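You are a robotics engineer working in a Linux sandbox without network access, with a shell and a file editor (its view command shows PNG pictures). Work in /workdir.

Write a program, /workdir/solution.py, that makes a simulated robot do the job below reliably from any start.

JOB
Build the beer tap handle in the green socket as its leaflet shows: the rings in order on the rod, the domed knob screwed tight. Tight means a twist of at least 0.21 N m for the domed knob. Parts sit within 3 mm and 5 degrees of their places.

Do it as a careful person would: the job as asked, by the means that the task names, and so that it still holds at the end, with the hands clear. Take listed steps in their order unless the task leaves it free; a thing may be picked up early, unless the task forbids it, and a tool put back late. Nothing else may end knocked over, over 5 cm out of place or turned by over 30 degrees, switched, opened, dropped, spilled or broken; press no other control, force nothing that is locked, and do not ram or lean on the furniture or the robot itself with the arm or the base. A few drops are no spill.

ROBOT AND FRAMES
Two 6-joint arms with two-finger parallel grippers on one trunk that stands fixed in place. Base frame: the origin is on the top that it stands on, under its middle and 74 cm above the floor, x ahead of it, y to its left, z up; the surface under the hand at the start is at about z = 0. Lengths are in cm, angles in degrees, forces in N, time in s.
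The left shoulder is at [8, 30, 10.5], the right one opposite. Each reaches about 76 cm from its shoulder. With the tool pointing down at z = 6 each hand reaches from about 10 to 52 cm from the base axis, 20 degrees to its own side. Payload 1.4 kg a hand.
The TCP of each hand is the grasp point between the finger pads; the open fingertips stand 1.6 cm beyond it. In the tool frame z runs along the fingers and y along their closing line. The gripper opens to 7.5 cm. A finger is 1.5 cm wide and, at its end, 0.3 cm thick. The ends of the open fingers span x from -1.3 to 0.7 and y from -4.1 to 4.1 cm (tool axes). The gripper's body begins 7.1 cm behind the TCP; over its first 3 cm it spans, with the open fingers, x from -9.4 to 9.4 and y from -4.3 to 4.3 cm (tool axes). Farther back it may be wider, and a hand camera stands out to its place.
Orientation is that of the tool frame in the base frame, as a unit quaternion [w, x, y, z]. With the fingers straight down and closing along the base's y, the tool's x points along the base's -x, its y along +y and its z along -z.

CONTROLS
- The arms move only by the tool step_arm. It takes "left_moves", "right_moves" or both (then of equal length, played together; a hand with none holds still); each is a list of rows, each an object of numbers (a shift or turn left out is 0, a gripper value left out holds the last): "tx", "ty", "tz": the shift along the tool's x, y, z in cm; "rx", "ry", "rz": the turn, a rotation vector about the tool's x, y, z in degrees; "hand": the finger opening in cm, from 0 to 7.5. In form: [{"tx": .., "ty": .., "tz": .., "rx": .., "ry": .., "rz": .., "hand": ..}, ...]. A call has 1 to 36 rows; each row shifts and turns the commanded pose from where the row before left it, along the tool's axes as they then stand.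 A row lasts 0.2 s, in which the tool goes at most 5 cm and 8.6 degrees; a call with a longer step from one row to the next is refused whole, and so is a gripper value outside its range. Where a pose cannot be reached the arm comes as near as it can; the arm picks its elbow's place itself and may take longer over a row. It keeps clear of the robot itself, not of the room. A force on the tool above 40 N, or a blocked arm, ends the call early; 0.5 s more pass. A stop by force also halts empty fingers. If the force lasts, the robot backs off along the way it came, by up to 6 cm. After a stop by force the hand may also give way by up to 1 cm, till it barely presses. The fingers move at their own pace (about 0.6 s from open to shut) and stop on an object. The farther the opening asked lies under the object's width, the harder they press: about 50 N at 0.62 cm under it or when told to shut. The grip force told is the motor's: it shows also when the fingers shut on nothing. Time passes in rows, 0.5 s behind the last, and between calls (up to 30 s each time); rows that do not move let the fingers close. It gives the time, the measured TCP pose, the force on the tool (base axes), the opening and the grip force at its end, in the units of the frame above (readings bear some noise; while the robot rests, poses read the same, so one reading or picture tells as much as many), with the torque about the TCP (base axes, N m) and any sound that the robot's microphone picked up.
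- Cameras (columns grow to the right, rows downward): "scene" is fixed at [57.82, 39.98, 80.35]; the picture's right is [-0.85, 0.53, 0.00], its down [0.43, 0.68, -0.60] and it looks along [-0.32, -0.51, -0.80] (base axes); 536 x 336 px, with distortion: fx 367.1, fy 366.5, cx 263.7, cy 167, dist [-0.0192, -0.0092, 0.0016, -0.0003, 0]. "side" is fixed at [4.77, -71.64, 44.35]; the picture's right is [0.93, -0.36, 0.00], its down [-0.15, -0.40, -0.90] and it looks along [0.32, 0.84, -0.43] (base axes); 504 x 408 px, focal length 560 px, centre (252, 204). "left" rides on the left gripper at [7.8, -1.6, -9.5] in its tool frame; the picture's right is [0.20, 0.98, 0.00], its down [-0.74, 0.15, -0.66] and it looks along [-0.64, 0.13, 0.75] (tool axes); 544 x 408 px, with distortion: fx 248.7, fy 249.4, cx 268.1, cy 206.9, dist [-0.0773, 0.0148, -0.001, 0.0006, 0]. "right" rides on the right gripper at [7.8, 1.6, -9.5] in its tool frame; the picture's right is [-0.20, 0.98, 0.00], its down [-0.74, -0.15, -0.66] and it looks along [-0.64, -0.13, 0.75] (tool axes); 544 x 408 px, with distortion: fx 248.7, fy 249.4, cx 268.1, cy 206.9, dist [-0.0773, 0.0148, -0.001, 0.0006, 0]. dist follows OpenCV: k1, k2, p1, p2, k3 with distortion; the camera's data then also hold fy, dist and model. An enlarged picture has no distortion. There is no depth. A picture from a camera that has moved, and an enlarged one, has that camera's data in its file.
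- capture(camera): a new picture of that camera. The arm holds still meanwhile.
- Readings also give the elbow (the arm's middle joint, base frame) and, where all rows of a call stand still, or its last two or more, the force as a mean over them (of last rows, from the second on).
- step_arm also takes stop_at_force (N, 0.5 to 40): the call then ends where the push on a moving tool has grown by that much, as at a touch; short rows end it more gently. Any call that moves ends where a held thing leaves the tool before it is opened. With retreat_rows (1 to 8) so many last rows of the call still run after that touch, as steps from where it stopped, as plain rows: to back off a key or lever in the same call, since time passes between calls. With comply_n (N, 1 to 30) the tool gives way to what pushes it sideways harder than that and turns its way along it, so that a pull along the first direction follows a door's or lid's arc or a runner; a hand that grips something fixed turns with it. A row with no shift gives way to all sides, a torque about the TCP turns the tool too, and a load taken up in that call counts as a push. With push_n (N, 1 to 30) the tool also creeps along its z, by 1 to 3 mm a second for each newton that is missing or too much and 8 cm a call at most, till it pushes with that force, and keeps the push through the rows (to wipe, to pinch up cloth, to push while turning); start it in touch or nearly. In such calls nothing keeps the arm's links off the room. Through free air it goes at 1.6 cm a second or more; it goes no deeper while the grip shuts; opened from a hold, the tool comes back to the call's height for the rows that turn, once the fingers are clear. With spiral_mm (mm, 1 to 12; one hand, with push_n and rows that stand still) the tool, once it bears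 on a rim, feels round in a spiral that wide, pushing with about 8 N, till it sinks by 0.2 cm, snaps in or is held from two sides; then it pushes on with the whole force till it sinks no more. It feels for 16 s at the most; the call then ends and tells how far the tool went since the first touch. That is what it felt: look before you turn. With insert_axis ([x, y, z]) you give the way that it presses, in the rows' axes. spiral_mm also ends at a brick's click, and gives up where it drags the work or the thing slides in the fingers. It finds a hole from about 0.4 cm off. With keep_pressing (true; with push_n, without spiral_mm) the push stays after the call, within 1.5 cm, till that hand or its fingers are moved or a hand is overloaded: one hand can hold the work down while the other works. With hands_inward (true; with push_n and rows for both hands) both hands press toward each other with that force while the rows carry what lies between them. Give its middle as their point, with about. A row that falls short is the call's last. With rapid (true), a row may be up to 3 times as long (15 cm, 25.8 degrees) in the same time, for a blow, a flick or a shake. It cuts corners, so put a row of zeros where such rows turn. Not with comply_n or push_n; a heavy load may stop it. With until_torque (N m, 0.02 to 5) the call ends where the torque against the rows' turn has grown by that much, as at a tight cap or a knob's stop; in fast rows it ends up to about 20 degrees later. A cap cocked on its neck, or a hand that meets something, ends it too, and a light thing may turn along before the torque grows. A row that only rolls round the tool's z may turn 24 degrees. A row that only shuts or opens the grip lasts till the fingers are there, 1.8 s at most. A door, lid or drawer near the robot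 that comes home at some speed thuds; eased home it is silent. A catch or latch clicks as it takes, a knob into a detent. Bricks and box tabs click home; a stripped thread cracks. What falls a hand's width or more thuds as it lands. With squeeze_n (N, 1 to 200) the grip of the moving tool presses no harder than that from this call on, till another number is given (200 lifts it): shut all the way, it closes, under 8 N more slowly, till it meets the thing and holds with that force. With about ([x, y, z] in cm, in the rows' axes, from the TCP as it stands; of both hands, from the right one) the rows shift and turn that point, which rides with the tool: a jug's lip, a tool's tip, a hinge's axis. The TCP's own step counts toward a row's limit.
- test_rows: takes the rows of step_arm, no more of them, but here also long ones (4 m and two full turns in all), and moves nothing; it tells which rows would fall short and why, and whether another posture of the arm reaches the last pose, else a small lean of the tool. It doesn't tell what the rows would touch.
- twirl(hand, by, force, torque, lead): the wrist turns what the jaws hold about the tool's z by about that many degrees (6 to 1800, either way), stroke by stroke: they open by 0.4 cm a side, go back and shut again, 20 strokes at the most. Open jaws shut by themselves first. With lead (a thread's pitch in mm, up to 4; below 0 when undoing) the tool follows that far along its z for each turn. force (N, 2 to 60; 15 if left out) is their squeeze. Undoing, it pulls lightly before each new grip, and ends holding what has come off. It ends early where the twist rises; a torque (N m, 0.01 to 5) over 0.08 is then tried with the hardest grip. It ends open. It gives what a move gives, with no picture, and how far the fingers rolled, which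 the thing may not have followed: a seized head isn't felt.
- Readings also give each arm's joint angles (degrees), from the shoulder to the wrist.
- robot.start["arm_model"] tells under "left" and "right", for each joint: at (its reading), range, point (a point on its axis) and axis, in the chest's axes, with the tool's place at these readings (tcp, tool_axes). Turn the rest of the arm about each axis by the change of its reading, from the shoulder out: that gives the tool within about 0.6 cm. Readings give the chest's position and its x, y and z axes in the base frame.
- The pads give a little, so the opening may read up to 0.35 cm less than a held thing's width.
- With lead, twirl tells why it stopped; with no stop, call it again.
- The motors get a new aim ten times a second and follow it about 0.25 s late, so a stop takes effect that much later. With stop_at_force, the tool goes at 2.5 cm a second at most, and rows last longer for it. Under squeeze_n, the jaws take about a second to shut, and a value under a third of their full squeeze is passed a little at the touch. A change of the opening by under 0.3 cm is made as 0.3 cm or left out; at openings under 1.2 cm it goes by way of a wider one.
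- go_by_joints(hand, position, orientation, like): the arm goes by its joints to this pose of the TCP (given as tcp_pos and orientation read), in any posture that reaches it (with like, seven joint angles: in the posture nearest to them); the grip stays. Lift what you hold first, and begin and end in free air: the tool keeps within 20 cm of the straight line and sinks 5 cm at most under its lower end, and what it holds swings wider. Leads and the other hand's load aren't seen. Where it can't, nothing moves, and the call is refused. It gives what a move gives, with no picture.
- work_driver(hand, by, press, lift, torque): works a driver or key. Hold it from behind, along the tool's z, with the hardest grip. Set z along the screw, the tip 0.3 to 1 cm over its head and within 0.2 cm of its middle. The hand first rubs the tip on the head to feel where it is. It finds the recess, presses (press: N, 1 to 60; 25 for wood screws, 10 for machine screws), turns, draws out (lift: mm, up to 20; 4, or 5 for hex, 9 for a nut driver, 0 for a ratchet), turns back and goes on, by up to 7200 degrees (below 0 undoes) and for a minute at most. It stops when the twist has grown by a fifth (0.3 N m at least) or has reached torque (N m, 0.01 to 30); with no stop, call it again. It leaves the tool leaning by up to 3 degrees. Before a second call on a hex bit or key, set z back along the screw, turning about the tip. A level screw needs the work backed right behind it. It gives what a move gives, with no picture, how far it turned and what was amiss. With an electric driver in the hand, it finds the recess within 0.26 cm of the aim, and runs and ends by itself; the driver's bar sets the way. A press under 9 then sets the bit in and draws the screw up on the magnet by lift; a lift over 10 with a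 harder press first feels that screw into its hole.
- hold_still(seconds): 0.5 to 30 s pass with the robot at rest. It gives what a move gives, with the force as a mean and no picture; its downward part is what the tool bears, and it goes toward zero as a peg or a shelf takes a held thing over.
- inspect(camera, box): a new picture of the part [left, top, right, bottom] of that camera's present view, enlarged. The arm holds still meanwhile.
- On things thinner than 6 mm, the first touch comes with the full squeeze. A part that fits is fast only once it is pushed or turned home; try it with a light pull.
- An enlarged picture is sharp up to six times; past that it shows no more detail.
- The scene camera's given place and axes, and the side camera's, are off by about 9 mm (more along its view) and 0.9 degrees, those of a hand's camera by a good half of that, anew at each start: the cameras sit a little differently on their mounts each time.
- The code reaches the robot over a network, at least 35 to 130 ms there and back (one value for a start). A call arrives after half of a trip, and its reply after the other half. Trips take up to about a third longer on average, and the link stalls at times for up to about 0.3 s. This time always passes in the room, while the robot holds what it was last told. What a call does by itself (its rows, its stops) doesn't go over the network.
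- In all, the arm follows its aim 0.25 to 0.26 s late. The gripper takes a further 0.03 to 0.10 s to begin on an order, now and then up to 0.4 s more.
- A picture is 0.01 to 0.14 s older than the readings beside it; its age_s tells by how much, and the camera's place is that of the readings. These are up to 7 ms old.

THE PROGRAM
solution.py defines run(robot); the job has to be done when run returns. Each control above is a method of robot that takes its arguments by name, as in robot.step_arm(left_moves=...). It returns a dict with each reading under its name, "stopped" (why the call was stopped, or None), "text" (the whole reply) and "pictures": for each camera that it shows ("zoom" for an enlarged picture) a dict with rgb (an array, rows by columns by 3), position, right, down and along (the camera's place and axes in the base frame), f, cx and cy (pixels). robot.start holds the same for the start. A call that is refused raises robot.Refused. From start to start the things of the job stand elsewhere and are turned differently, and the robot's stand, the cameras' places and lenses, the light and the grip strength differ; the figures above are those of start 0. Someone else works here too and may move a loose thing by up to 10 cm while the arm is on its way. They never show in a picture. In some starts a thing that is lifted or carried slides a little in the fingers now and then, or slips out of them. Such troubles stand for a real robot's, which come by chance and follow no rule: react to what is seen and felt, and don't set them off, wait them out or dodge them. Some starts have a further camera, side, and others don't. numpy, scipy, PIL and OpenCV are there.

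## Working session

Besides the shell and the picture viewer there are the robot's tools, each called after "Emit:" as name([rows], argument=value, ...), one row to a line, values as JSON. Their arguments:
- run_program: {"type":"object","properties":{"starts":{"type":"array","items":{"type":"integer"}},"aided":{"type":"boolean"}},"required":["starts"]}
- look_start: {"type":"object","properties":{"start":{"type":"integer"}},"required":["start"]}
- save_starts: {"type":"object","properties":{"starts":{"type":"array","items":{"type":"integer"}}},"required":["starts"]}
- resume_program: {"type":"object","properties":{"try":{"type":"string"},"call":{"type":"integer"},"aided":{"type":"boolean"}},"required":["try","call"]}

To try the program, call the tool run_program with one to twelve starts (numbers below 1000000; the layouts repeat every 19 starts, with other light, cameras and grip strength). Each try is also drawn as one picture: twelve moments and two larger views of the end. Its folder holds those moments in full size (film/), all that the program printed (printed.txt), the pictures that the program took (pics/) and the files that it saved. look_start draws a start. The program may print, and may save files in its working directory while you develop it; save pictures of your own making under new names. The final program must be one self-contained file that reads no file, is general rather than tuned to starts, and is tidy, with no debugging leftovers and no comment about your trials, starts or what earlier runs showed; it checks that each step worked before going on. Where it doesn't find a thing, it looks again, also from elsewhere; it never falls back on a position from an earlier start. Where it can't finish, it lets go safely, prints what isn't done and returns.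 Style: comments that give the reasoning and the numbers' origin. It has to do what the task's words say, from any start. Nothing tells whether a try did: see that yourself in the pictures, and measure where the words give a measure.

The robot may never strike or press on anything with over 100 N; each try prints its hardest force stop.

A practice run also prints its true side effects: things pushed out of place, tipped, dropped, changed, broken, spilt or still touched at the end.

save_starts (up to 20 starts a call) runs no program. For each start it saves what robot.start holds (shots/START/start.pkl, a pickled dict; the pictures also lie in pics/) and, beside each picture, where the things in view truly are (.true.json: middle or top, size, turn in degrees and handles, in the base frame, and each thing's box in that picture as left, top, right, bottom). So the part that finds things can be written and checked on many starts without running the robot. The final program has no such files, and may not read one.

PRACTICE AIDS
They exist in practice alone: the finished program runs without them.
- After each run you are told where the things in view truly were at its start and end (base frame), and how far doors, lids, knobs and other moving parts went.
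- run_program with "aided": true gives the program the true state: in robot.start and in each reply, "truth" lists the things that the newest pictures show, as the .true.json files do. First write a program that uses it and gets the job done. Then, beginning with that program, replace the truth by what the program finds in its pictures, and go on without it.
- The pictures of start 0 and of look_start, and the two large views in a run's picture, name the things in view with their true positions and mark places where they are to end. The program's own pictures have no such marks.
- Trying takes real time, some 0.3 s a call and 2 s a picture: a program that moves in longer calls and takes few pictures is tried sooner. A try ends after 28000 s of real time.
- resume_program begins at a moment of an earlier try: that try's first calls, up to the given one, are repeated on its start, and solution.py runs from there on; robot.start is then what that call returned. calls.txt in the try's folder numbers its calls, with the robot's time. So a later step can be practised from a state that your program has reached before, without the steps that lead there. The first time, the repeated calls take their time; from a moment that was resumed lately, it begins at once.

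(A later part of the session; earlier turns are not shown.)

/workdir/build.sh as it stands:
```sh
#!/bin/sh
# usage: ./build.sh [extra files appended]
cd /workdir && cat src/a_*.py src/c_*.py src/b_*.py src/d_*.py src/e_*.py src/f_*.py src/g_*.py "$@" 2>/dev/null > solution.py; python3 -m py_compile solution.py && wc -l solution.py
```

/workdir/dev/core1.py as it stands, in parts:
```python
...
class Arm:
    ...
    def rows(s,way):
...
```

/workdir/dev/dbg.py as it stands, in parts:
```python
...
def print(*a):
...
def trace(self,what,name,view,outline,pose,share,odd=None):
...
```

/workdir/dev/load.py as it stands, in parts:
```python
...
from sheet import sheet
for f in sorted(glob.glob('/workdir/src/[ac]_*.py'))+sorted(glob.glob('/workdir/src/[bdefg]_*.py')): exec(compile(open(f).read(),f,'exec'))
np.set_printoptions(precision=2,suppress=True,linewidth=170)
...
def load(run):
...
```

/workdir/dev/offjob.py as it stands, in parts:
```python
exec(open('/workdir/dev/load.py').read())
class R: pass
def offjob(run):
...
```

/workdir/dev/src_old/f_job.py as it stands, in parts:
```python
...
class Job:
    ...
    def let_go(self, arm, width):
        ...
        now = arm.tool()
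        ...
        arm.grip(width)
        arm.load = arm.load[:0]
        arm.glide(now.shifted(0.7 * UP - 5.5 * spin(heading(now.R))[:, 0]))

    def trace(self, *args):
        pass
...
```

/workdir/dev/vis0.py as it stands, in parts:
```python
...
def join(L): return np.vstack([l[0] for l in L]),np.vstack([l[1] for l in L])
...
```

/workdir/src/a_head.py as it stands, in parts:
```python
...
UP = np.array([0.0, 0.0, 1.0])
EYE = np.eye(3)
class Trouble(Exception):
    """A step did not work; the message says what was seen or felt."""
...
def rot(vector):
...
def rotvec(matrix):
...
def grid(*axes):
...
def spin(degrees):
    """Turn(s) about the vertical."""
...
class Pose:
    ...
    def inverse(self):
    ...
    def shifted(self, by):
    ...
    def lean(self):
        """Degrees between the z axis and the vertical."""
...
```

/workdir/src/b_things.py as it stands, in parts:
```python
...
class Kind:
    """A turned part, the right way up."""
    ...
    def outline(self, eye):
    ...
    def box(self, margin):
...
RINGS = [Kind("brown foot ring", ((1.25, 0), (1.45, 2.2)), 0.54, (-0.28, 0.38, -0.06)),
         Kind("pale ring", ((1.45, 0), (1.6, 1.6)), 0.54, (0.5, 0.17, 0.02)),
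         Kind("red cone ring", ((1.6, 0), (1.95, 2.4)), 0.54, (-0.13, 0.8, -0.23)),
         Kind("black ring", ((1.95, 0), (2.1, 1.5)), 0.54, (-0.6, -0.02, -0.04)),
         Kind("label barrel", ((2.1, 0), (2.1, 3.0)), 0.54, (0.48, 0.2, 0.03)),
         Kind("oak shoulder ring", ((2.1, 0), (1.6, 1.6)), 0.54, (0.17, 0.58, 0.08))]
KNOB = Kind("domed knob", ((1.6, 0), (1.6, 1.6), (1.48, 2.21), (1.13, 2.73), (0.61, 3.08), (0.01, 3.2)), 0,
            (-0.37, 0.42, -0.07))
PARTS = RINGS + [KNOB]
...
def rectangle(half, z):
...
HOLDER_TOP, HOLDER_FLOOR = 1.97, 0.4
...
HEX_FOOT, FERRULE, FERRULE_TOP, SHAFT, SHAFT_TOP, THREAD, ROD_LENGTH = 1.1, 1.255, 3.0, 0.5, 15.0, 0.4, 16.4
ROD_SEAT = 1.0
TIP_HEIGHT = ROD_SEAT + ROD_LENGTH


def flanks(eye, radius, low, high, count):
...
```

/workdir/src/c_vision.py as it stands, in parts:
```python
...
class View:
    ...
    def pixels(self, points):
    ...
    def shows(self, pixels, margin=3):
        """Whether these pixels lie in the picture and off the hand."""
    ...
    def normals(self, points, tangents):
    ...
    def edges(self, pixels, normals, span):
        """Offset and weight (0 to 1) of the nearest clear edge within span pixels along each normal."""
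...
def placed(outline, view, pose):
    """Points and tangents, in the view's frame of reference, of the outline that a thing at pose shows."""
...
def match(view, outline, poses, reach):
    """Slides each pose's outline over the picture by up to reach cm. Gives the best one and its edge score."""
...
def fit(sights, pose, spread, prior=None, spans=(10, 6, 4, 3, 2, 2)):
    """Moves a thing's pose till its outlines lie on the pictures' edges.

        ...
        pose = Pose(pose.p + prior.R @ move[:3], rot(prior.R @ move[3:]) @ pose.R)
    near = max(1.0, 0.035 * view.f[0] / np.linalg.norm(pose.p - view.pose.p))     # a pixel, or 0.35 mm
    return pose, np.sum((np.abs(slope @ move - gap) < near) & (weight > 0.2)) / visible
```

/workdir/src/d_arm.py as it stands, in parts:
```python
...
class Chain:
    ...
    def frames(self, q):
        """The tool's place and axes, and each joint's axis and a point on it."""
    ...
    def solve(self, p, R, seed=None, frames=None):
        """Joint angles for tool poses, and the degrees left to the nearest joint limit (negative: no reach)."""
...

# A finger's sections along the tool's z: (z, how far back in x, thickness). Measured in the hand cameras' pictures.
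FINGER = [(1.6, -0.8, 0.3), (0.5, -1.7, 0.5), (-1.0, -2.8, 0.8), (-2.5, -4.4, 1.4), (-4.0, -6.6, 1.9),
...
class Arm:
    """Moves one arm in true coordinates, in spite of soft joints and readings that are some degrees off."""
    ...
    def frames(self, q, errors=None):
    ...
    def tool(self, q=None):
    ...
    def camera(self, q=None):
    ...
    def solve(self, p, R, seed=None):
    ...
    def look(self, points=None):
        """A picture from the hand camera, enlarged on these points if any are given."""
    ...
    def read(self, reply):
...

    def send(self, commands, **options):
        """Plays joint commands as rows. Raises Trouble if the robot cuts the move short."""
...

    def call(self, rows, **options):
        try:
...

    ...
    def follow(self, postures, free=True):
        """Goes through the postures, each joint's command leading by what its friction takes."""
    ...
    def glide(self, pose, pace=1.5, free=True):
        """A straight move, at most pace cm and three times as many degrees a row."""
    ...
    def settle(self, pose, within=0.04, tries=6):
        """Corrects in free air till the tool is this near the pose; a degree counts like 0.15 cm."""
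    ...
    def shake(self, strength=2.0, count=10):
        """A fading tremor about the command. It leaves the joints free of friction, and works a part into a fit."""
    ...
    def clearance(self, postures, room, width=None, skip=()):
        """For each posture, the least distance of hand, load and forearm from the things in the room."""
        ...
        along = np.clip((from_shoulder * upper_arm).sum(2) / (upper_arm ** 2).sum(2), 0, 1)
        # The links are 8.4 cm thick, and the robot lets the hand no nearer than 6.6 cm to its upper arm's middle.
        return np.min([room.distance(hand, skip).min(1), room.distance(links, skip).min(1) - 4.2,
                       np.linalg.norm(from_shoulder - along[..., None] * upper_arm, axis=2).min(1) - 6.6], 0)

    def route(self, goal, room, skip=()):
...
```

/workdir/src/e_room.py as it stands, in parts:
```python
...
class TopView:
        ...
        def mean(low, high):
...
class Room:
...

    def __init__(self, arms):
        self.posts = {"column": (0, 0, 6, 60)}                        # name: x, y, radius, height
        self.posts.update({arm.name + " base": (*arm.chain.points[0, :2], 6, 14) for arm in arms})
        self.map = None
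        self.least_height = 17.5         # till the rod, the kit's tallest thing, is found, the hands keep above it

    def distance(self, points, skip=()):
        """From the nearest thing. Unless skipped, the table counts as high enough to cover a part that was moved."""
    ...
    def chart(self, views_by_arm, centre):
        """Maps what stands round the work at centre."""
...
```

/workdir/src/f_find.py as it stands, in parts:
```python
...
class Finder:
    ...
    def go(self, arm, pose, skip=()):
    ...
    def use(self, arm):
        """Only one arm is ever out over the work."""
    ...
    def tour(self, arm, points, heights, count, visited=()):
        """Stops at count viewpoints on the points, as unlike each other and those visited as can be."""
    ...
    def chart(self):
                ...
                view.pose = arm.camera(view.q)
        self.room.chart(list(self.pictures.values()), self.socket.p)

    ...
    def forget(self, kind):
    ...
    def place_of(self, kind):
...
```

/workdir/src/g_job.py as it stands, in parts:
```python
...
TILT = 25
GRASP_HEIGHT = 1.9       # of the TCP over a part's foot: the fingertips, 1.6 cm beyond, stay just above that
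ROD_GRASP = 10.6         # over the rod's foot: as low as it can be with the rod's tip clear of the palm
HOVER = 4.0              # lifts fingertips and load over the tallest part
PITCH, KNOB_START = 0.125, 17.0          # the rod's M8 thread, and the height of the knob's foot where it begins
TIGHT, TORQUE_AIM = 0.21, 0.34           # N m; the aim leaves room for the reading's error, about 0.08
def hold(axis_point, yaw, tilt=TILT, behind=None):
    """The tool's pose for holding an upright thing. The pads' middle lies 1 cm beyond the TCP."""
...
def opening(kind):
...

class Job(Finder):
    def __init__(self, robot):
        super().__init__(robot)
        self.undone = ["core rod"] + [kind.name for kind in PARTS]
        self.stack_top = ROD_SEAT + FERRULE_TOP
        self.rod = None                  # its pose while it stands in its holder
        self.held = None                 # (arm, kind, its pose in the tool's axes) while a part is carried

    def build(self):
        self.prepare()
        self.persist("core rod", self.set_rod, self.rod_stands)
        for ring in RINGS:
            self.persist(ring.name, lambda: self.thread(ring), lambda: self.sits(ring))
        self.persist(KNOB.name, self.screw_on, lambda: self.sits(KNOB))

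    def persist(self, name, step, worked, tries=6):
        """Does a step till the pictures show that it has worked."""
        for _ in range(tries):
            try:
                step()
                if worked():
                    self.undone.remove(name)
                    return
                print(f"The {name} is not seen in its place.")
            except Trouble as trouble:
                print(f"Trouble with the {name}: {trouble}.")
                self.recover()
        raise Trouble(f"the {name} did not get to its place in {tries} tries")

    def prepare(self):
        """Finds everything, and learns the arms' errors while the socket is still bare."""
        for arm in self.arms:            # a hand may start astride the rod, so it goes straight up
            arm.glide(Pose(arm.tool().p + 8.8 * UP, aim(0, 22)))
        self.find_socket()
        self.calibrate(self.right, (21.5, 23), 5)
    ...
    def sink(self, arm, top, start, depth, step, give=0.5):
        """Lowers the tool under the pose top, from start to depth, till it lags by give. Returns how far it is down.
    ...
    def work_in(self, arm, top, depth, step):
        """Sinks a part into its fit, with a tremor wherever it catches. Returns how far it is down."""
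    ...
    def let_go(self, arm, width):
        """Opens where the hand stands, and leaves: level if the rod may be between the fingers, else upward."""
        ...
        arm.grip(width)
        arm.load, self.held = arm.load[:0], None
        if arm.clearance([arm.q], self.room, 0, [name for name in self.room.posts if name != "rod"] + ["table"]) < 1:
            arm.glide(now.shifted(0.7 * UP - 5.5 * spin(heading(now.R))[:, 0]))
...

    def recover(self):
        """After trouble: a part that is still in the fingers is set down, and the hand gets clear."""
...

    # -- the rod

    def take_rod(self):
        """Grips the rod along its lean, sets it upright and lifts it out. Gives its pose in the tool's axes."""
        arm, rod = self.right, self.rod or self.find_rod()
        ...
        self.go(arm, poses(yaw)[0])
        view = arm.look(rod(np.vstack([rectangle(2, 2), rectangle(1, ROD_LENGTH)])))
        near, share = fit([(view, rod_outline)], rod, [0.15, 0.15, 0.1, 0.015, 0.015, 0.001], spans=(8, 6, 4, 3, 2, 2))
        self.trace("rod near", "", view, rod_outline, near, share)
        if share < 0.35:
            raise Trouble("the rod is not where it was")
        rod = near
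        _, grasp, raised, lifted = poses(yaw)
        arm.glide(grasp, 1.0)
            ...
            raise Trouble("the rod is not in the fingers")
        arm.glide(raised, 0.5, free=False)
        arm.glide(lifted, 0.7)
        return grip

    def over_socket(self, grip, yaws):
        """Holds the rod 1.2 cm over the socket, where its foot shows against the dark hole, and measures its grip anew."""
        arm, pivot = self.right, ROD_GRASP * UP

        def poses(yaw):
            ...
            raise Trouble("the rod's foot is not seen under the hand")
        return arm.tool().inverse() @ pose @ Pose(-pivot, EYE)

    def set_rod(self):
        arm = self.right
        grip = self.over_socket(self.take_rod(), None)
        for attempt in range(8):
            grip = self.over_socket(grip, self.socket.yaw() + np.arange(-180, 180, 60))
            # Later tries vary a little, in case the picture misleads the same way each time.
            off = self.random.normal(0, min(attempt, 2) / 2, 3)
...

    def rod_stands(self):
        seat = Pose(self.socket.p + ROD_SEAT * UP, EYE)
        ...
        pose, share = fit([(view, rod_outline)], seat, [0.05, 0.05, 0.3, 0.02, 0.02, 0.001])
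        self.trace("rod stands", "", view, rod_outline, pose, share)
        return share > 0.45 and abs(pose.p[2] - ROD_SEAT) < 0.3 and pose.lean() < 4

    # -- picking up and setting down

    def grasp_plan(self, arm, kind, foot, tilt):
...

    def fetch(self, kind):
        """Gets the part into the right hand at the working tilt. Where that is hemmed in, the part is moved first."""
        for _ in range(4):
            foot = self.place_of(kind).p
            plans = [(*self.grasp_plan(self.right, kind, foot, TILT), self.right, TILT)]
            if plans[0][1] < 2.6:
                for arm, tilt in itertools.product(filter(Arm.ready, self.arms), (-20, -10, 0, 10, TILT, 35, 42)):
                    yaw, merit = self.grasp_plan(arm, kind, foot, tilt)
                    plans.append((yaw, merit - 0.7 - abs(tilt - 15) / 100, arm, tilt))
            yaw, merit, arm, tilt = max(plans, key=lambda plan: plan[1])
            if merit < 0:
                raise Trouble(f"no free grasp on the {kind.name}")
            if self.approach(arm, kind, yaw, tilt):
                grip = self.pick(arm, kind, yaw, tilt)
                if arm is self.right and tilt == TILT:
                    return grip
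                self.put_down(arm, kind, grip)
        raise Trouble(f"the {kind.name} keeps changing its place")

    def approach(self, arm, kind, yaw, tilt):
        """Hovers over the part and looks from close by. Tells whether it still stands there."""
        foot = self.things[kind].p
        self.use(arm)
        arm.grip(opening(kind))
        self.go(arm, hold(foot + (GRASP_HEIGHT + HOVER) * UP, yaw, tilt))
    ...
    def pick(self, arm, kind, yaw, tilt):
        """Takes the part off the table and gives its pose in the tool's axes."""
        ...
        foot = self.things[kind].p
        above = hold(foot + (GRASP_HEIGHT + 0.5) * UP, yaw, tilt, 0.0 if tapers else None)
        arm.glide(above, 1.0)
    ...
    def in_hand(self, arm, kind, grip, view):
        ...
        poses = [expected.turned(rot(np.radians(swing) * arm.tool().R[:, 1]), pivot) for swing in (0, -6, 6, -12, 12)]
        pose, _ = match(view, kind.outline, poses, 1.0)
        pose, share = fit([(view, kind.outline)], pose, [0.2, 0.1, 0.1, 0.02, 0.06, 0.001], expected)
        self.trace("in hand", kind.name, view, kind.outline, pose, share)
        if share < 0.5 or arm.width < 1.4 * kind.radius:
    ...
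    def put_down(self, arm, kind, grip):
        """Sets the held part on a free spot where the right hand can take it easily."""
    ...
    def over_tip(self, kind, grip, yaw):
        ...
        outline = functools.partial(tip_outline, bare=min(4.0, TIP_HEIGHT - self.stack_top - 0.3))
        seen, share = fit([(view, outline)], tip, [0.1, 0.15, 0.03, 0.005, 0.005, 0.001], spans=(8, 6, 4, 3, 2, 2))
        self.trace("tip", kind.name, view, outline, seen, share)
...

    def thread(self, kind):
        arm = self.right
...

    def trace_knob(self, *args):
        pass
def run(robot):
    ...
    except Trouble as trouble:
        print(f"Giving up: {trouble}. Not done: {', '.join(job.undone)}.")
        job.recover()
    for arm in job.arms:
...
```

```bash
cd /workdir && python3 - <<'E'
def sub(p,old,new,cnt=1):
    s=open(p).read(); assert s.count(old)>=1,(p,old[:60]); open(p,'w').write(s.replace(old,new))
def between(p,a,b,new):
    s=open(p).read(); i=s.index(a); j=s.index(b,i) if b else len(s); open(p,'w').write(s[:i]+new+s[j:])

# vision
s=open('src/c_vision.py').read()
s+='''

def locate(view, outline, poses, reach, spread):
    """Finds a thing that lies within reach of one of the poses; a misfit is weighed against the first of them."""
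    return fit([(view, outline)], match(view, outline, poses, reach)[0], spread, poses[0])
'''
open('src/c_vision.py','w').write(s)

# arm
sub('src/d_arm.py','''        # The links are 8.4 cm thick, and the robot lets the hand no nearer than 6.6 cm to its upper arm's middle.
        return np.min([room.distance(hand, skip).min(1), room.distance(links, skip).min(1) - 4.2,
                       np.linalg.norm(from_shoulder - along[..., None] * upper_arm, axis=2).min(1) - 6.6], 0)
''','''        own = np.linalg.norm(from_shoulder - along[..., None] * upper_arm, axis=2).min(1)
        return np.min([room.distance(hand, skip).min(1), room.distance(links, skip).min(1) - LINK, own - LINK - 0.4], 0)

    def may_pass(self, poses):
        """Asks the robot whether it would go through these poses; it knows its own body better than clearance()."""
        postures, _ = self.solve(np.array([pose.p for pose in poses]), np.array([pose.R for pose in poses]))
        return "fall short" not in self.robot.test_rows(**{self.name + "_moves": self.rows(postures)})["text"]
''')
sub('src/d_arm.py','''# A finger's sections''','''LINK = 4.2               # half the thickness of the arm's links

# A finger's sections''')
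between('src/d_arm.py','    def send(self','    def call(self','''    def rows(self, commands):
        """The steps of the tool that lead from the present joint command through these."""
        p, R, _, _ = self.chain.frames(np.vstack([self.command, commands]))
        back = R[:-1].transpose(0, 2, 1)
        steps = np.c_[np.einsum("nij,nj->ni", back, np.diff(p, axis=0)), np.degrees(rotvec(back @ R[1:]))]
        return [dict(zip(("tx", "ty", "tz", "rx", "ry", "rz"), step.tolist())) for step in steps]

    def send(self, commands):
        """Plays joint commands. Raises Trouble if the robot cuts the move short."""
        for batch in np.split(commands, range(36, len(commands), 36)):
            self.call(self.rows(batch))
            self.command = batch[-1]

''')

# room: the robot's own posts follow the calibrated frame
between('src/e_room.py','    def __init__(self, arms):','        self.map = None','''    def __init__(self, arms):
        self.posts = {}                  # name: x, y, radius, height
        self.place_robot(arms)
''')
sub('src/e_room.py','''    def distance(self, points, skip=()):''','''    def place_robot(self, arms):
        """The arms' bases, and the column 6 cm behind their middle, where the calibration puts them."""
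        bases = {arm.name + " base": arm.frames(arm.q)[3][0, 0, :2] for arm in arms}
        self.posts.update({name: (*base, 6, 14) for name, base in bases.items()})
        self.posts["column"] = (*np.mean(list(bases.values()), 0) - [6, 0], 6, 60)

    def distance(self, points, skip=()):''')
sub('src/f_find.py','''        self.room.chart(list(''','''        self.room.place_robot(self.arms)
        self.room.chart(list(''')
sub('src/b_things.py','''TIP_HEIGHT = ROD_SEAT + ROD_LENGTH
''','''TIP_HEIGHT = ROD_SEAT + ROD_LENGTH
ROD = Kind("core rod", ((SHAFT, 0), (SHAFT, ROD_LENGTH)), 0, ())
''')

g='src/g_job.py'
between(g,'class Job(Finder):','    def prepare(self):','''class Job(Finder):
    def __init__(self, robot):
        super().__init__(robot)
        self.undone = [ROD, *PARTS]
        self.stack_top = ROD_SEAT + FERRULE_TOP
        self.rod = None                  # its pose while it stands in its holder
        self.held = None                 # (arm, kind, its pose in the tool's axes) while something is carried
        self.hanging = None              # the height of a part that is on the rod but not home
        self.idle_torques = []           # readings while the knob turns freely: the joints' friction
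        self.twist = 0.0                 # the most that the knob has been tightened with

    def build(self):
        self.prepare()
        self.persist(ROD, self.set_rod, self.rod_stands)
        for ring in RINGS:
            self.persist(ring, self.thread, self.sits)
        self.persist(KNOB, self.screw_on, self.sits)

    def persist(self, kind, step, worked, tries=6):
        """Does a step till the pictures show that it has worked."""
        for _ in range(tries):
            try:
                step(kind)
            except Trouble as trouble:
                print(f"Trouble with the {kind.name}: {trouble}.")
                self.recover()
            try:
                if not self.held and worked(kind):
                    return self.undone.remove(kind)
            except Trouble as trouble:
                print(f"Trouble in looking at the {kind.name}: {trouble}.")
        raise Trouble(f"the {kind.name} did not get to its place in {tries} tries")

''')
between(g,'    def recover(self):','    # -- the rod','''    def recover(self, for_good=False):
        """After trouble: what is still in the fingers is set down, and the hand gets clear.

        The rod would not stand on the table, so it stays in the hand for the next try, or goes back into its holder.
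        """
        for arm in self.arms:
            try:
                if self.held and self.held[0] is arm:
                    _, kind, grip = self.held
                    arm.call([{}, {}])
                    foot = (arm.tool() @ grip).p
                    threaded = kind is not ROD and np.hypot(*(foot - self.socket.p)[:2]) < 1 and foot[2] < TIP_HEIGHT - 0.2
                    if arm.width < kind.radius:
                        self.last_seen[kind] = foot * [1, 1, 0]
                    elif not threaded:
                        arm.glide(arm.tool().shifted(max(HOVER - foot[2], 0.5) * UP), 0.7)
                        if kind is not ROD:
                            self.put_down(arm, kind, grip)
                        elif for_good:
                            self.return_rod(grip)
                        else:
                            continue
                self.let_go(arm, 6.5)
            except Trouble as trouble:
                print(f"While getting clear: {trouble}.")

''')
sub(g,'''        arm.load, self.held = arm.load[:0], None
''','''        arm.load = arm.load[:0]
        if self.held and self.held[0] is arm:
            self.held = None
''')
sub(g,'''        view = arm.look(rod(np.vstack([rectangle(2, 2), rectangle(1, ROD_LENGTH)])))
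        near, share = fit([(view, rod_outline)], rod, [0.15, 0.15, 0.1, 0.015, 0.015, 0.001], spans=(8, 6, 4, 3, 2, 2))
        self.trace("rod near", "", view, rod_outline, near, share)
        if share < 0.35:
            raise Trouble("the rod is not where it was")
        rod = near
''','''        rod, share = self.sight_rod(rod)
        if share < 0.45:
            raise Trouble("the rod is not where it was")
''')
sub(g,'''        arm.glide(raised, 0.5, free=False)
        arm.glide(lifted, 0.7)
        return grip
''','''        self.held = arm, ROD, grip
        arm.glide(raised, 0.5, free=False)
        arm.glide(lifted, 0.7)

    def return_rod(self, grip):
        arm = self.right
        top = Pose(self.holder.p + (HOLDER_TOP + 0.5) * UP, spin((arm.tool() @ grip).yaw())) @ grip.inverse()
        self.go(arm, top.shifted(UP), ["rod", "table"])
        arm.settle(top)
        self.work_in(arm, top, HOLDER_TOP + 1 - HOLDER_FLOOR, 0.3)
        self.room.posts["rod"] = (*self.holder.p[:2], 0.6, 17)
''')
sub(g,'''    def take_rod(self):
        """Grips the rod along its lean, sets it upright and lifts it out. Gives its pose in the tool's axes."""''','''    def sight_rod(self, rod):
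        """The pose of the standing rod from close by, and the share of its outline that fits."""
        view = self.right.look(rod(np.vstack([rectangle(2, 2), rectangle(1, ROD_LENGTH)])))
        poses = [Pose(rod.p, rot(np.radians(lean)) @ rod.R) for lean in grid(*[[0, -1.2, 1.2]] * 2, [0])]
        pose, share = locate(view, rod_outline, poses, 0.7, [0.2, 0.2, 0.2, 0.02, 0.02, 0.001])
        self.trace("rod near", "", view, rod_outline, pose, share)
        return pose, share

    def take_rod(self):
        """Grips the rod along its lean, sets it upright and lifts it out."""''')
sub(g,'''    def over_socket(self, grip, yaws):''','''    def over_socket(self, yaws):''')
sub(g,'''        arm, pivot = self.right, ROD_GRASP * UP
''','''        (arm, _, grip), pivot = self.held, ROD_GRASP * UP
''')
sub(g,'''        return arm.tool().inverse() @ pose @ Pose(-pivot, EYE)

    def set_rod(self):
        arm = self.right
        grip = self.over_socket(self.take_rod(), None)
        for attempt in range(8):
            grip = self.over_socket(grip, self.socket.yaw() + np.arange(-180, 180, 60))
''','''        self.held = arm, ROD, arm.tool().inverse() @ pose @ Pose(-pivot, EYE)

    def set_rod(self, _):
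        if not self.held:
            self.take_rod()
        self.over_socket(None)
        for attempt in range(8):
            self.over_socket(self.socket.yaw() + np.arange(-180, 180, 60))     # where the hexagons agree
            arm, _, grip = self.held
''')
between(g,'    def rod_stands(self):','    # -- picking up','''    def glances(self, points):
        """Stops wherever the hand camera has the points in sight: where it is, if it does, then at two other places."""
        arm = self.right
        arm.lens.pose = arm.camera()
        if arm.lens.shows(arm.lens.pixels(points.mean(0, keepdims=True)), 30).all():
            yield
        yield from self.tour(arm, points, (points[:, 2].max() - 4, 23), 2, [arm.q])

    def rod_stands(self, _):
        seat = Pose(self.socket.p + ROD_SEAT * UP, EYE)
        for _ in self.glances(seat(np.vstack([rectangle(1, 2), rectangle(0.5, ROD_LENGTH)]))):
            pose, share = self.sight_rod(seat)
            if share > 0.5 and abs(pose.p[2] - ROD_SEAT) < 0.5 and pose.lean() < 4:
                self.room.posts["rod"] = (*self.socket.p[:2], 0.6, TIP_HEIGHT)
                return True
        return False

''')
between(g,'    def fetch(self, kind):','    def approach(','''    def choose_grasp(self, kind, foot):
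        """The arm, heading and tilt to take the part with: the right one at the working tilt unless that is hemmed in."""
        plans = [(*self.grasp_plan(self.right, kind, foot, TILT), self.right, TILT)]
        for arm, tilt in itertools.product(filter(Arm.ready, self.arms), (-28, -20, -10, 0, 10, TILT, 35, 42)):
            yaw, merit = self.grasp_plan(arm, kind, foot, tilt)
            plans.append((yaw, min(merit - 0.7, 2.6) - abs(tilt - 15) / 100 + merit / 10 - 0.45, arm, tilt))
        for yaw, merit, arm, tilt in sorted(plans, key=lambda plan: -plan[1]):
            if merit > -0.9:
                self.use(arm)
                if arm.may_pass([hold(foot + (GRASP_HEIGHT + rise) * UP, yaw, tilt) for rise in (HOVER, 0)]):
                    return arm, yaw, tilt
        raise Trouble(f"no free grasp on the {kind.name}")

    def fetch(self, kind):
        """Gets the part into the right hand at the working tilt, by way of a better spot if need be."""
        for _ in range(4):
            arm, yaw, tilt = self.choose_grasp(kind, self.place_of(kind).p)
            if self.approach(arm, kind, yaw, tilt):
                grip = self.pick(arm, kind, yaw, tilt)
                if arm is self.right and tilt == TILT:
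                    return grip
                self.put_down(arm, kind, grip)
        raise Trouble(f"the {kind.name} keeps changing its place")

''')
sub(g,'''        foot = self.things[kind].p
        self.use(arm)
        arm.grip(opening(kind))''','''        foot = self.things[kind].p
        arm.grip(opening(kind))''')
sub(g,"yaw, tilt, 0.0 if tapers else None)","yaw, tilt, max(tilt - TILT, 0) / 35 if tapers else None)")
sub(g,'''        pose, _ = match(view, kind.outline, poses, 1.0)
        pose, share = fit([(view, kind.outline)], pose, [0.2, 0.1, 0.1, 0.02, 0.06, 0.001], expected)
''','''        pose, share = locate(view, kind.outline, poses, 1.0, [0.2, 0.1, 0.1, 0.02, 0.06, 0.001])
''')
sub(g,'''fit([(view, outline)], tip, [0.1, 0.15, 0.03, 0.005, 0.005, 0.001], spans=(8, 6, 4, 3, 2, 2))''','''locate(view, outline, [tip], 0.5, [0.1, 0.15, 0.03, 0.005, 0.005, 0.001])''')
between(g,'    def thread(self, kind):','    def trace_knob','''    def grip_on_rod(self, kind, yaw, squeeze):
        """Takes hold of the part that hangs on the rod, coming in level. Gives its pose in the tool's axes."""
        arm, part = self.right, Pose(self.socket.p + self.hanging * UP, spin(yaw))
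        grasp = part @ hold(GRASP_HEIGHT * UP, 0)
        arm.grip(opening(kind))
        self.go(arm, part @ hold(GRASP_HEIGHT * UP, 0, behind=6))
        arm.glide(grasp, 1.0)
        arm.settle(grasp, 0.08, 3)
        self.held, self.hanging = (arm, kind, arm.tool().inverse() @ part), None
        arm.grip(0, squeeze)
        return self.held[2]

    def thread(self, kind):
        arm, loose = self.right, self.hanging is None
        lowest = max(self.stack_top, TIP_HEIGHT - 8.8)             # its seat, or where the rod's tip nears the palm
        height = TIP_HEIGHT + 0.4 if loose else self.hanging
        grip = self.fetch(kind) if loose else hold(GRASP_HEIGHT * UP, 0).inverse()
        yaw, merit = self.on_rod(grip, (height + 1.8, lowest))
        if merit < 0:
            raise Trouble(f"the {kind.name} cannot be held over the rod")
        depth = min(2.6, max(height - lowest, 0.5))                # past the shoulder under the thread, where it may catch
        if loose:
            top = self.put_on(kind, yaw, depth, depth - 0.5)
        else:
            self.grip_on_rod(kind, yaw, 12)
            top = arm.tool()
            arm.shake()
            self.work_in(arm, top, depth, 0.35)
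        self.sink(arm, top, depth, max(height - lowest, depth), 1.2, 0.8)
        self.let_go(arm, opening(kind))                            # it slides the rest of the way

    def sits(self, kind):
        """Whether the part shows on top of the stack, which it then counts to. Notes if it hangs higher on the rod."""
        self.hanging = None
        for glance, _ in enumerate(self.glances(self.socket.p + self.stack_top * UP + kind.box(0.5))):
            heights = np.arange(self.stack_top, TIP_HEIGHT if glance else self.stack_top + 0.1, 0.7)
            view = self.right.look(np.vstack([self.socket.p + z * UP + kind.box(1.0) for z in heights]))
            fits = [locate(view, kind.outline, [Pose(self.socket.p + z * UP, EYE)], 0.4, [0.1, 0.1, 0.3, 0.01, 0.01, 0.001])
                    for z in heights]
            pose, share = max(fits, key=lambda entry: entry[1])
            self.trace("sits", kind.name, view, kind.outline, pose, share)
            if share > 0.5:
                self.hanging = pose.p[2]
                if pose.p[2] < self.stack_top + 0.35:
                    break
        else:
            return False
        if kind is KNOB and self.twist < TORQUE_AIM:
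            return False
        self.stack_top, self.hanging = self.stack_top + kind.height, None
        self.room.posts["stack"] = (*self.socket.p[:2], 2.1, self.stack_top)
        self.loose.remove(kind)
        return True

    # -- the knob

    def screw_on(self, kind):
        """Turns the knob stroke by stroke. The hand leans, so a stroke swings all of it round the rod."""
        arm, loose = self.right, self.hanging is None
        grip = self.fetch(kind) if loose else hold(GRASP_HEIGHT * UP, 0).inverse()
        for swing in (55, 45, 35, 25):
            middle, merit = self.on_rod(grip, (KNOB_START + 0.5, self.stack_top), (-swing, 0, swing))
            if merit > 2.5:
                break
        if loose:
            height, top = KNOB_START, self.put_on(kind, middle, 1.5, TIP_HEIGHT + 0.4 - KNOB_START - 0.2)
            grip = self.held[2]
        else:
            height, grip, top = self.hanging, self.grip_on_rod(kind, middle, 15), arm.tool()
        axis, turned_from, self.twist = (top @ grip).p * [1, 1, 0], middle, 0.0

        def turn(start, end, z, free):
            poses = [Pose(axis + z * UP, spin(yaw)) @ grip.inverse() for yaw in np.linspace(start, end, int(abs(end - start) / 6) + 2)[1:]]
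            postures, slack = arm.solve(np.array([pose.p for pose in poses]), np.array([pose.R for pose in poses]), arm.q)
            if slack.min() < 0:
                raise Trouble("the wrist cannot make the stroke")
            arm.follow(postures, free)
            return poses[-1]

        for _ in range(int(11 * 180 / swing)):             # it takes about six turns
            if height > self.stack_top + PITCH / 2:        # running down, in a light grip that slips at the seat
                turn(turned_from, middle - swing, height - 0.35, False)
                self.idle_torques.append(arm.torque[2])
                height -= PITCH * (turned_from - middle + swing) / 360
                self.trace_knob(height, arm.torque[2])
            else:
                height = self.stack_top
                for yaw in np.arange(turned_from, middle - swing + 1, -5):
                    turn(yaw, yaw - 5, height - 0.2, False)
                    self.twist = arm.torque[2] - np.median(self.idle_torques[:12] or 0.1)
                    self.trace_knob(height, self.twist)
                    if self.twist > TORQUE_AIM:
                        print(f"The knob is tight: {self.twist:.2f} N m, where {TIGHT} are asked.")
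                        return self.let_go(arm, opening(kind))
            arm.glide(arm.tool(), free=False)
            arm.grip(opening(kind))
            self.held, turned_from = None, middle + swing
            arm.settle(turn(middle - swing, turned_from, height, True), 0.08, 2)
            arm.grip(0, 15 if height > self.stack_top + PITCH / 2 else 45)
            if arm.width < 1.4 * kind.radius:
                raise Trouble("the knob is no longer on the rod")
        raise Trouble("the knob does not get tight")

''')
sub(g,"""Not done: {', '.join(job.undone)}.")
        job.recover()""","""Not done: {', '.join(kind.name for kind in job.undone)}.")
        job.recover(for_good=True)""")
between(g,'    def choose_grasp(','    def fetch(','''    def grasp_plans(self, kind, foot):
        """Arms, headings and tilts to take the part with, best first. The right arm at the working tilt is preferred."""
        yaw, merit = self.grasp_plan(self.right, kind, foot, TILT)
        if merit > 2.6:
            yield self.right, yaw, TILT
        plans = []
        for arm, tilt in itertools.product(filter(Arm.ready, self.arms), (-28, -20, -10, 0, 10, TILT, 35, 42)):
            yaw, merit = self.grasp_plan(arm, kind, foot, tilt)
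            if merit > 0:
                plans.append((merit + 0.7 * (arm is self.right and tilt == TILT) - abs(tilt - 15) / 100, arm, yaw, tilt))
        for plan in sorted(plans, key=lambda plan: -plan[0]):
            yield plan[1:]

''')
between(g,'    def fetch(','    def approach(','''    def fetch(self, kind):
        """Gets the part into the right hand at the working tilt, by way of a better spot if need be."""
        for _ in range(4):
            foot = self.place_of(kind).p
            for arm, yaw, tilt in self.grasp_plans(kind, foot):
                self.use(arm)
                if arm.may_pass([hold(foot + (GRASP_HEIGHT + rise) * UP, yaw, tilt) for rise in (HOVER, 0)]):
                    break
            else:
                self.forget(kind)
                raise Trouble(f"no free grasp on the {kind.name}")
            if self.approach(arm, kind, yaw, tilt):
                grip = self.pick(arm, kind, yaw, tilt)
                if arm is self.right and tilt == TILT:
                    return grip
                self.put_down(arm, kind, grip)
        raise Trouble(f"the {kind.name} keeps changing its place")

''')
E
./build.sh dev/dbg.py
cat > dev/t33.py <<'E'
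exec(open('/workdir/dev/load.py').read())
# replay the logged fits with a coarse match first
import collections
S=collections.defaultdict(list)
for run in sorted(glob.glob('runs/02[01]_*')):
    D=load(run[5:]); top=4.0; Z={}
    for k in PARTS: Z[k.name]=top; top+=k.height
    K={k.name:k for k in PARTS}; sp=D['S'].p
    for i,v in enumerate(D['views']):
        for f in v.e.get('fits',[]):
            if f[0]=='sits':
                k=K[f[1]]; seat=Pose(sp+Z[k.name]*UP,EYE)
                p,s=locate(v,k.outline,[seat],0.4,[0.1,0.1,0.3,0.01,0.01,0.001]); S['sits'].append((s,f[4],*(p.p-seat.p)))
                for dz in (.7,1.4):
                    p,s=locate(v,k.outline,[seat.shifted(dz*UP)],0.4,[0.1,0.1,0.3,0.01,0.01,0.001]); S['wrong%.1f'%dz].append((-s,0,*(p.p-seat.p)))
                n=PARTS.index(k)+1
                if n<7:
                    k=PARTS[n]; seat=Pose(sp+Z[k.name]*UP,EYE); p,s=locate(v,k.outline,[seat],0.4,[0.1,0.1,0.3,0.01,0.01,0.001]); S['absent'].append((-s,n,*(p.p-seat.p)))
            if f[0]=='tip':
                tip=Pose(sp+TIP_HEIGHT*UP,f[3][1]); o=functools.partial(tip_outline,bare=min(4.0,TIP_HEIGHT-Z[f[1]]-0.3))
                p,s=locate(v,o,[tip],0.5,[0.1,0.15,0.03,0.005,0.005,0.001]); S['tip'].append((s,f[4],*(p.p-tip.p)))
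            if f[0] in('rod near','rod stands'):
                rod=Pose(*f[3]); poses=[Pose(rod.p,rot(np.radians(l))@rod.R) for l in grid(*[[0,-1.2,1.2]]*2,[0])]
                p,s=locate(v,rod_outline,poses,0.7,[0.2,0.2,0.2,0.02,0.02,0.001]); S[f[0]].append((s,f[4],*(p.p-rod.p)))
for k,v in S.items():
    v=np.array(sorted(v)); print(k,len(v),'median',np.median(v[:,0]),'max off',np.abs(v[:,2:]).max(0)); print(v[:4])
E
python3 dev/t33.py
```

```text
1668 solution.py
rod near 12 median 0.7791835357624831 max off [0.1  0.25 0.11]
[[ 0.74  0.74 -0.02 -0.    0.01]
 [ 0.74  0.41  0.1   0.08  0.11]
 [ 0.76  0.78 -0.07  0.01  0.07]
 [ 0.78  0.21 -0.1  -0.13  0.11]]
rod stands 10 median 0.8044397463002114 max off [0.04 0.06 0.08]
[[ 0.75  0.74 -0.01 -0.01  0.01]
 [ 0.75  0.76  0.01 -0.   -0.02]
 [ 0.75  0.77 -0.01 -0.02  0.  ]
 [ 0.77  0.69  0.01 -0.06  0.05]]
tip 70 median 0.9609375 max off [0.25 0.24 0.03]
[[ 0.64  0.75 -0.04  0.15  0.  ]
 [ 0.69  0.69  0.   -0.09 -0.01]
 [ 0.75  0.75 -0.06 -0.   -0.  ]
 [ 0.75  0.75 -0.03 -0.1  -0.01]]
sits 65 median 0.81 max off [0.21 0.17 0.13]
[[ 0.48  0.49  0.01  0.    0.02]
 [ 0.68  0.67  0.04  0.02 -0.03]
 [ 0.7   0.69  0.02 -0.04 -0.08]
 [ 0.72  0.73  0.06 -0.05 -0.03]]
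wrong0.7 65 median -0.37 max off [0.35 0.41 1.23]
[[-0.8   0.    0.07 -0.15  0.03]
 [-0.59  0.   -0.19 -0.01  0.25]
 [-0.56  0.   -0.13 -0.03  0.21]
 [-0.56  0.   -0.05 -0.11  0.14]]
wrong1.4 65 median -0.27472527472527475 max off [0.26 0.32 1.95]
[[-0.58  0.   -0.02 -0.04  1.08]
 [-0.52  0.   -0.04  0.01  1.1 ]
 [-0.49  0.   -0.06  0.02  1.05]
 [-0.49  0.   -0.06 -0.03  1.02]]
absent 57 median -0.4358974358974359 max off [0.28 0.37 0.45]
[[-0.69  6.    0.08 -0.13 -0.01]
 [-0.68  6.   -0.02 -0.05 -0.12]
 [-0.64  5.   -0.01 -0.02 -0.15]
 [-0.64  5.   -0.05 -0.01 -0.12]]
```

```bash
cd /workdir && cat > dev/t34.py <<'E'
exec(open('/workdir/dev/load.py').read())
import collections
S=collections.defaultdict(list)
def upper(k):
    def f(eye):
        r=k.outline(eye); return r[(r[:,2]>0.2*k.height)]
    return f
for run in sorted(glob.glob('runs/02[01]_*')):
    D=load(run[5:]); top=4.0; Z={}
    for k in PARTS: Z[k.name]=top; top+=k.height
    K={k.name:k for k in PARTS}; sp=D['S'].p
    for i,v in enumerate(D['views']):
        for f in v.e.get('fits',[]):
            if f[0]=='sits':
                def test(k,z):
                    seat=Pose(sp+z*UP,EYE)
                    p,s=locate(v,k.outline,[seat],0.4,[0.1,0.1,0.3,0.01,0.01,0.001])
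                    p2,s2=fit([(v,upper(k))],p,[.01]*3+[.001]*3,spans=(3,))
                    vis=v.shows(v.pixels(placed(upper(k),v,p)[0])).mean()
                    return s2,s,vis,PARTS.index(k),int(run[-2:]),i,p.p[2]-Z[k.name]
                k=K[f[1]]; S['sits'].append(test(k,Z[k.name]))
                S['wrong'].append(test(k,Z[k.name]+1.4))
                n=PARTS.index(k)+1
                if n<7: S['absent'].append(test(PARTS[n],Z[PARTS[n].name]))
for k,v in S.items():
    v=np.array(sorted(v,reverse=k!='sits')); print(k,len(v),'median',np.median(v[:,0])); print(v[:6])
E
python3 dev/t34.py
```

```text
sits 65 median 0.8133333333333334
[[ 0.66  0.73  1.    6.   40.   81.   -0.11]
 [ 0.68  0.48  1.    4.   45.   77.    0.02]
 [ 0.7   0.78  1.    5.   45.   81.   -0.06]
 [ 0.7   0.81  1.    6.   46.   79.   -0.07]
 [ 0.72  0.79  1.    5.   40.   77.   -0.07]
 [ 0.72  0.8   1.    5.   42.   68.   -0.02]]
wrong 65 median 0.21212121212121213
[[ 0.6   0.43  0.53  6.   39.   86.    1.4 ]
 [ 0.53  0.58  0.79  4.   42.   64.    1.08]
 [ 0.49  0.37  1.    5.   42.   68.    1.54]
 [ 0.46  0.36  0.83  0.   39.   51.    1.15]
 [ 0.46  0.52  0.64  4.   45.   77.    1.1 ]
 [ 0.42  0.49  0.69  4.   47.   76.    1.02]]
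absent 57 median 0.14583333333333334
[[ 0.58  0.44  0.34  6.   39.   82.   -0.12]
 [ 0.51  0.33  0.36  6.   40.   77.   -0.03]
 [ 0.46  0.68  0.41  6.   22.   82.   -0.12]
 [ 0.36  0.69  0.36  6.   38.   69.   -0.01]
 [ 0.35  0.58  0.61  5.   40.   73.   -0.45]
 [ 0.33  0.51  0.61  1.   39.   51.   -0.12]]
```

```bash
cd /workdir && cat > dev/ed.py <<'E'
def sub(p,old,new):
    s=open(p).read(); assert s.count(old)>=1,(p,old[:60]); open(p,'w').write(s.replace(old,new))
def between(p,a,b,new):
    s=open(p).read(); i=s.index(a); j=s.index(b,i) if b else len(s); open(p,'w').write(s[:i]+new+s[j:])
A,B,C,D,E,F,G=['/workdir/src/'+n+'.py' for n in('a_head','b_things','c_vision','d_arm','e_room','f_find','g_job')]
E
python3 - <<'E'
exec(open('dev/ed.py').read())
sub(C,'''    near = max(1.0, 0.035 * view.f[0] / np.linalg.norm(pose.p - view.pose.p))     # a pixel, or 0.35 mm
    return pose, np.sum((np.abs(slope @ move - gap) < near) & (weight > 0.2)) / visible
''','''    return pose, np.sum(on_edge(view, pose, slope @ move - gap, weight)) / visible


def on_edge(view, pose, gap, weight):
    """Which points of an outline have a clear edge within a pixel, or within 0.35 mm."""
    return (np.abs(gap) < max(1.0, 0.035 * view.f[0] / np.linalg.norm(pose.p - view.pose.p))) & (weight > 0.2)
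''')
between(G,'    def sits(self, kind):','        else:\n            return False','''    def sits(self, kind):
        """Whether the part shows on top of the stack, which it then counts to. Notes if it hangs higher on the rod."""
        self.hanging = None
        if kind in self.things:
            return False
        seats = [Pose(self.socket.p + z * UP, EYE) for z in np.arange(self.stack_top, TIP_HEIGHT, 0.7)]
        for glance, _ in enumerate(self.glances(np.vstack([seats[0](kind.box(0)), seats[-1](kind.box(0))]))):
            tried, fits = seats if glance else seats[:1], []
            view = self.right.look(np.vstack([seat(kind.box(1.0)) for seat in tried]))
            for seat in tried:
                pose, _ = locate(view, kind.outline, [seat], 0.4, [0.1, 0.1, 0.3, 0.01, 0.01, 0.001])
                points, tangents = placed(kind.outline, view, pose)
                upper = points[:, 2] > pose.p[2] + kind.height / 5          # the stack alone would show the lower rim
                fits.append((on_edge(view, pose, *view.edges(*view.normals(points[upper], tangents[upper]), 3)).mean(), pose))
            share, pose = max(fits, key=lambda entry: entry[0])
            self.trace("sits", kind.name, view, kind.outline, pose, share)
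            if share > 0.55:
                self.hanging = pose.p[2]
                if pose.p[2] < self.stack_top + 0.35:
                    break
''')
E
./build.sh dev/dbg.py
```

```text
1678 solution.py
```

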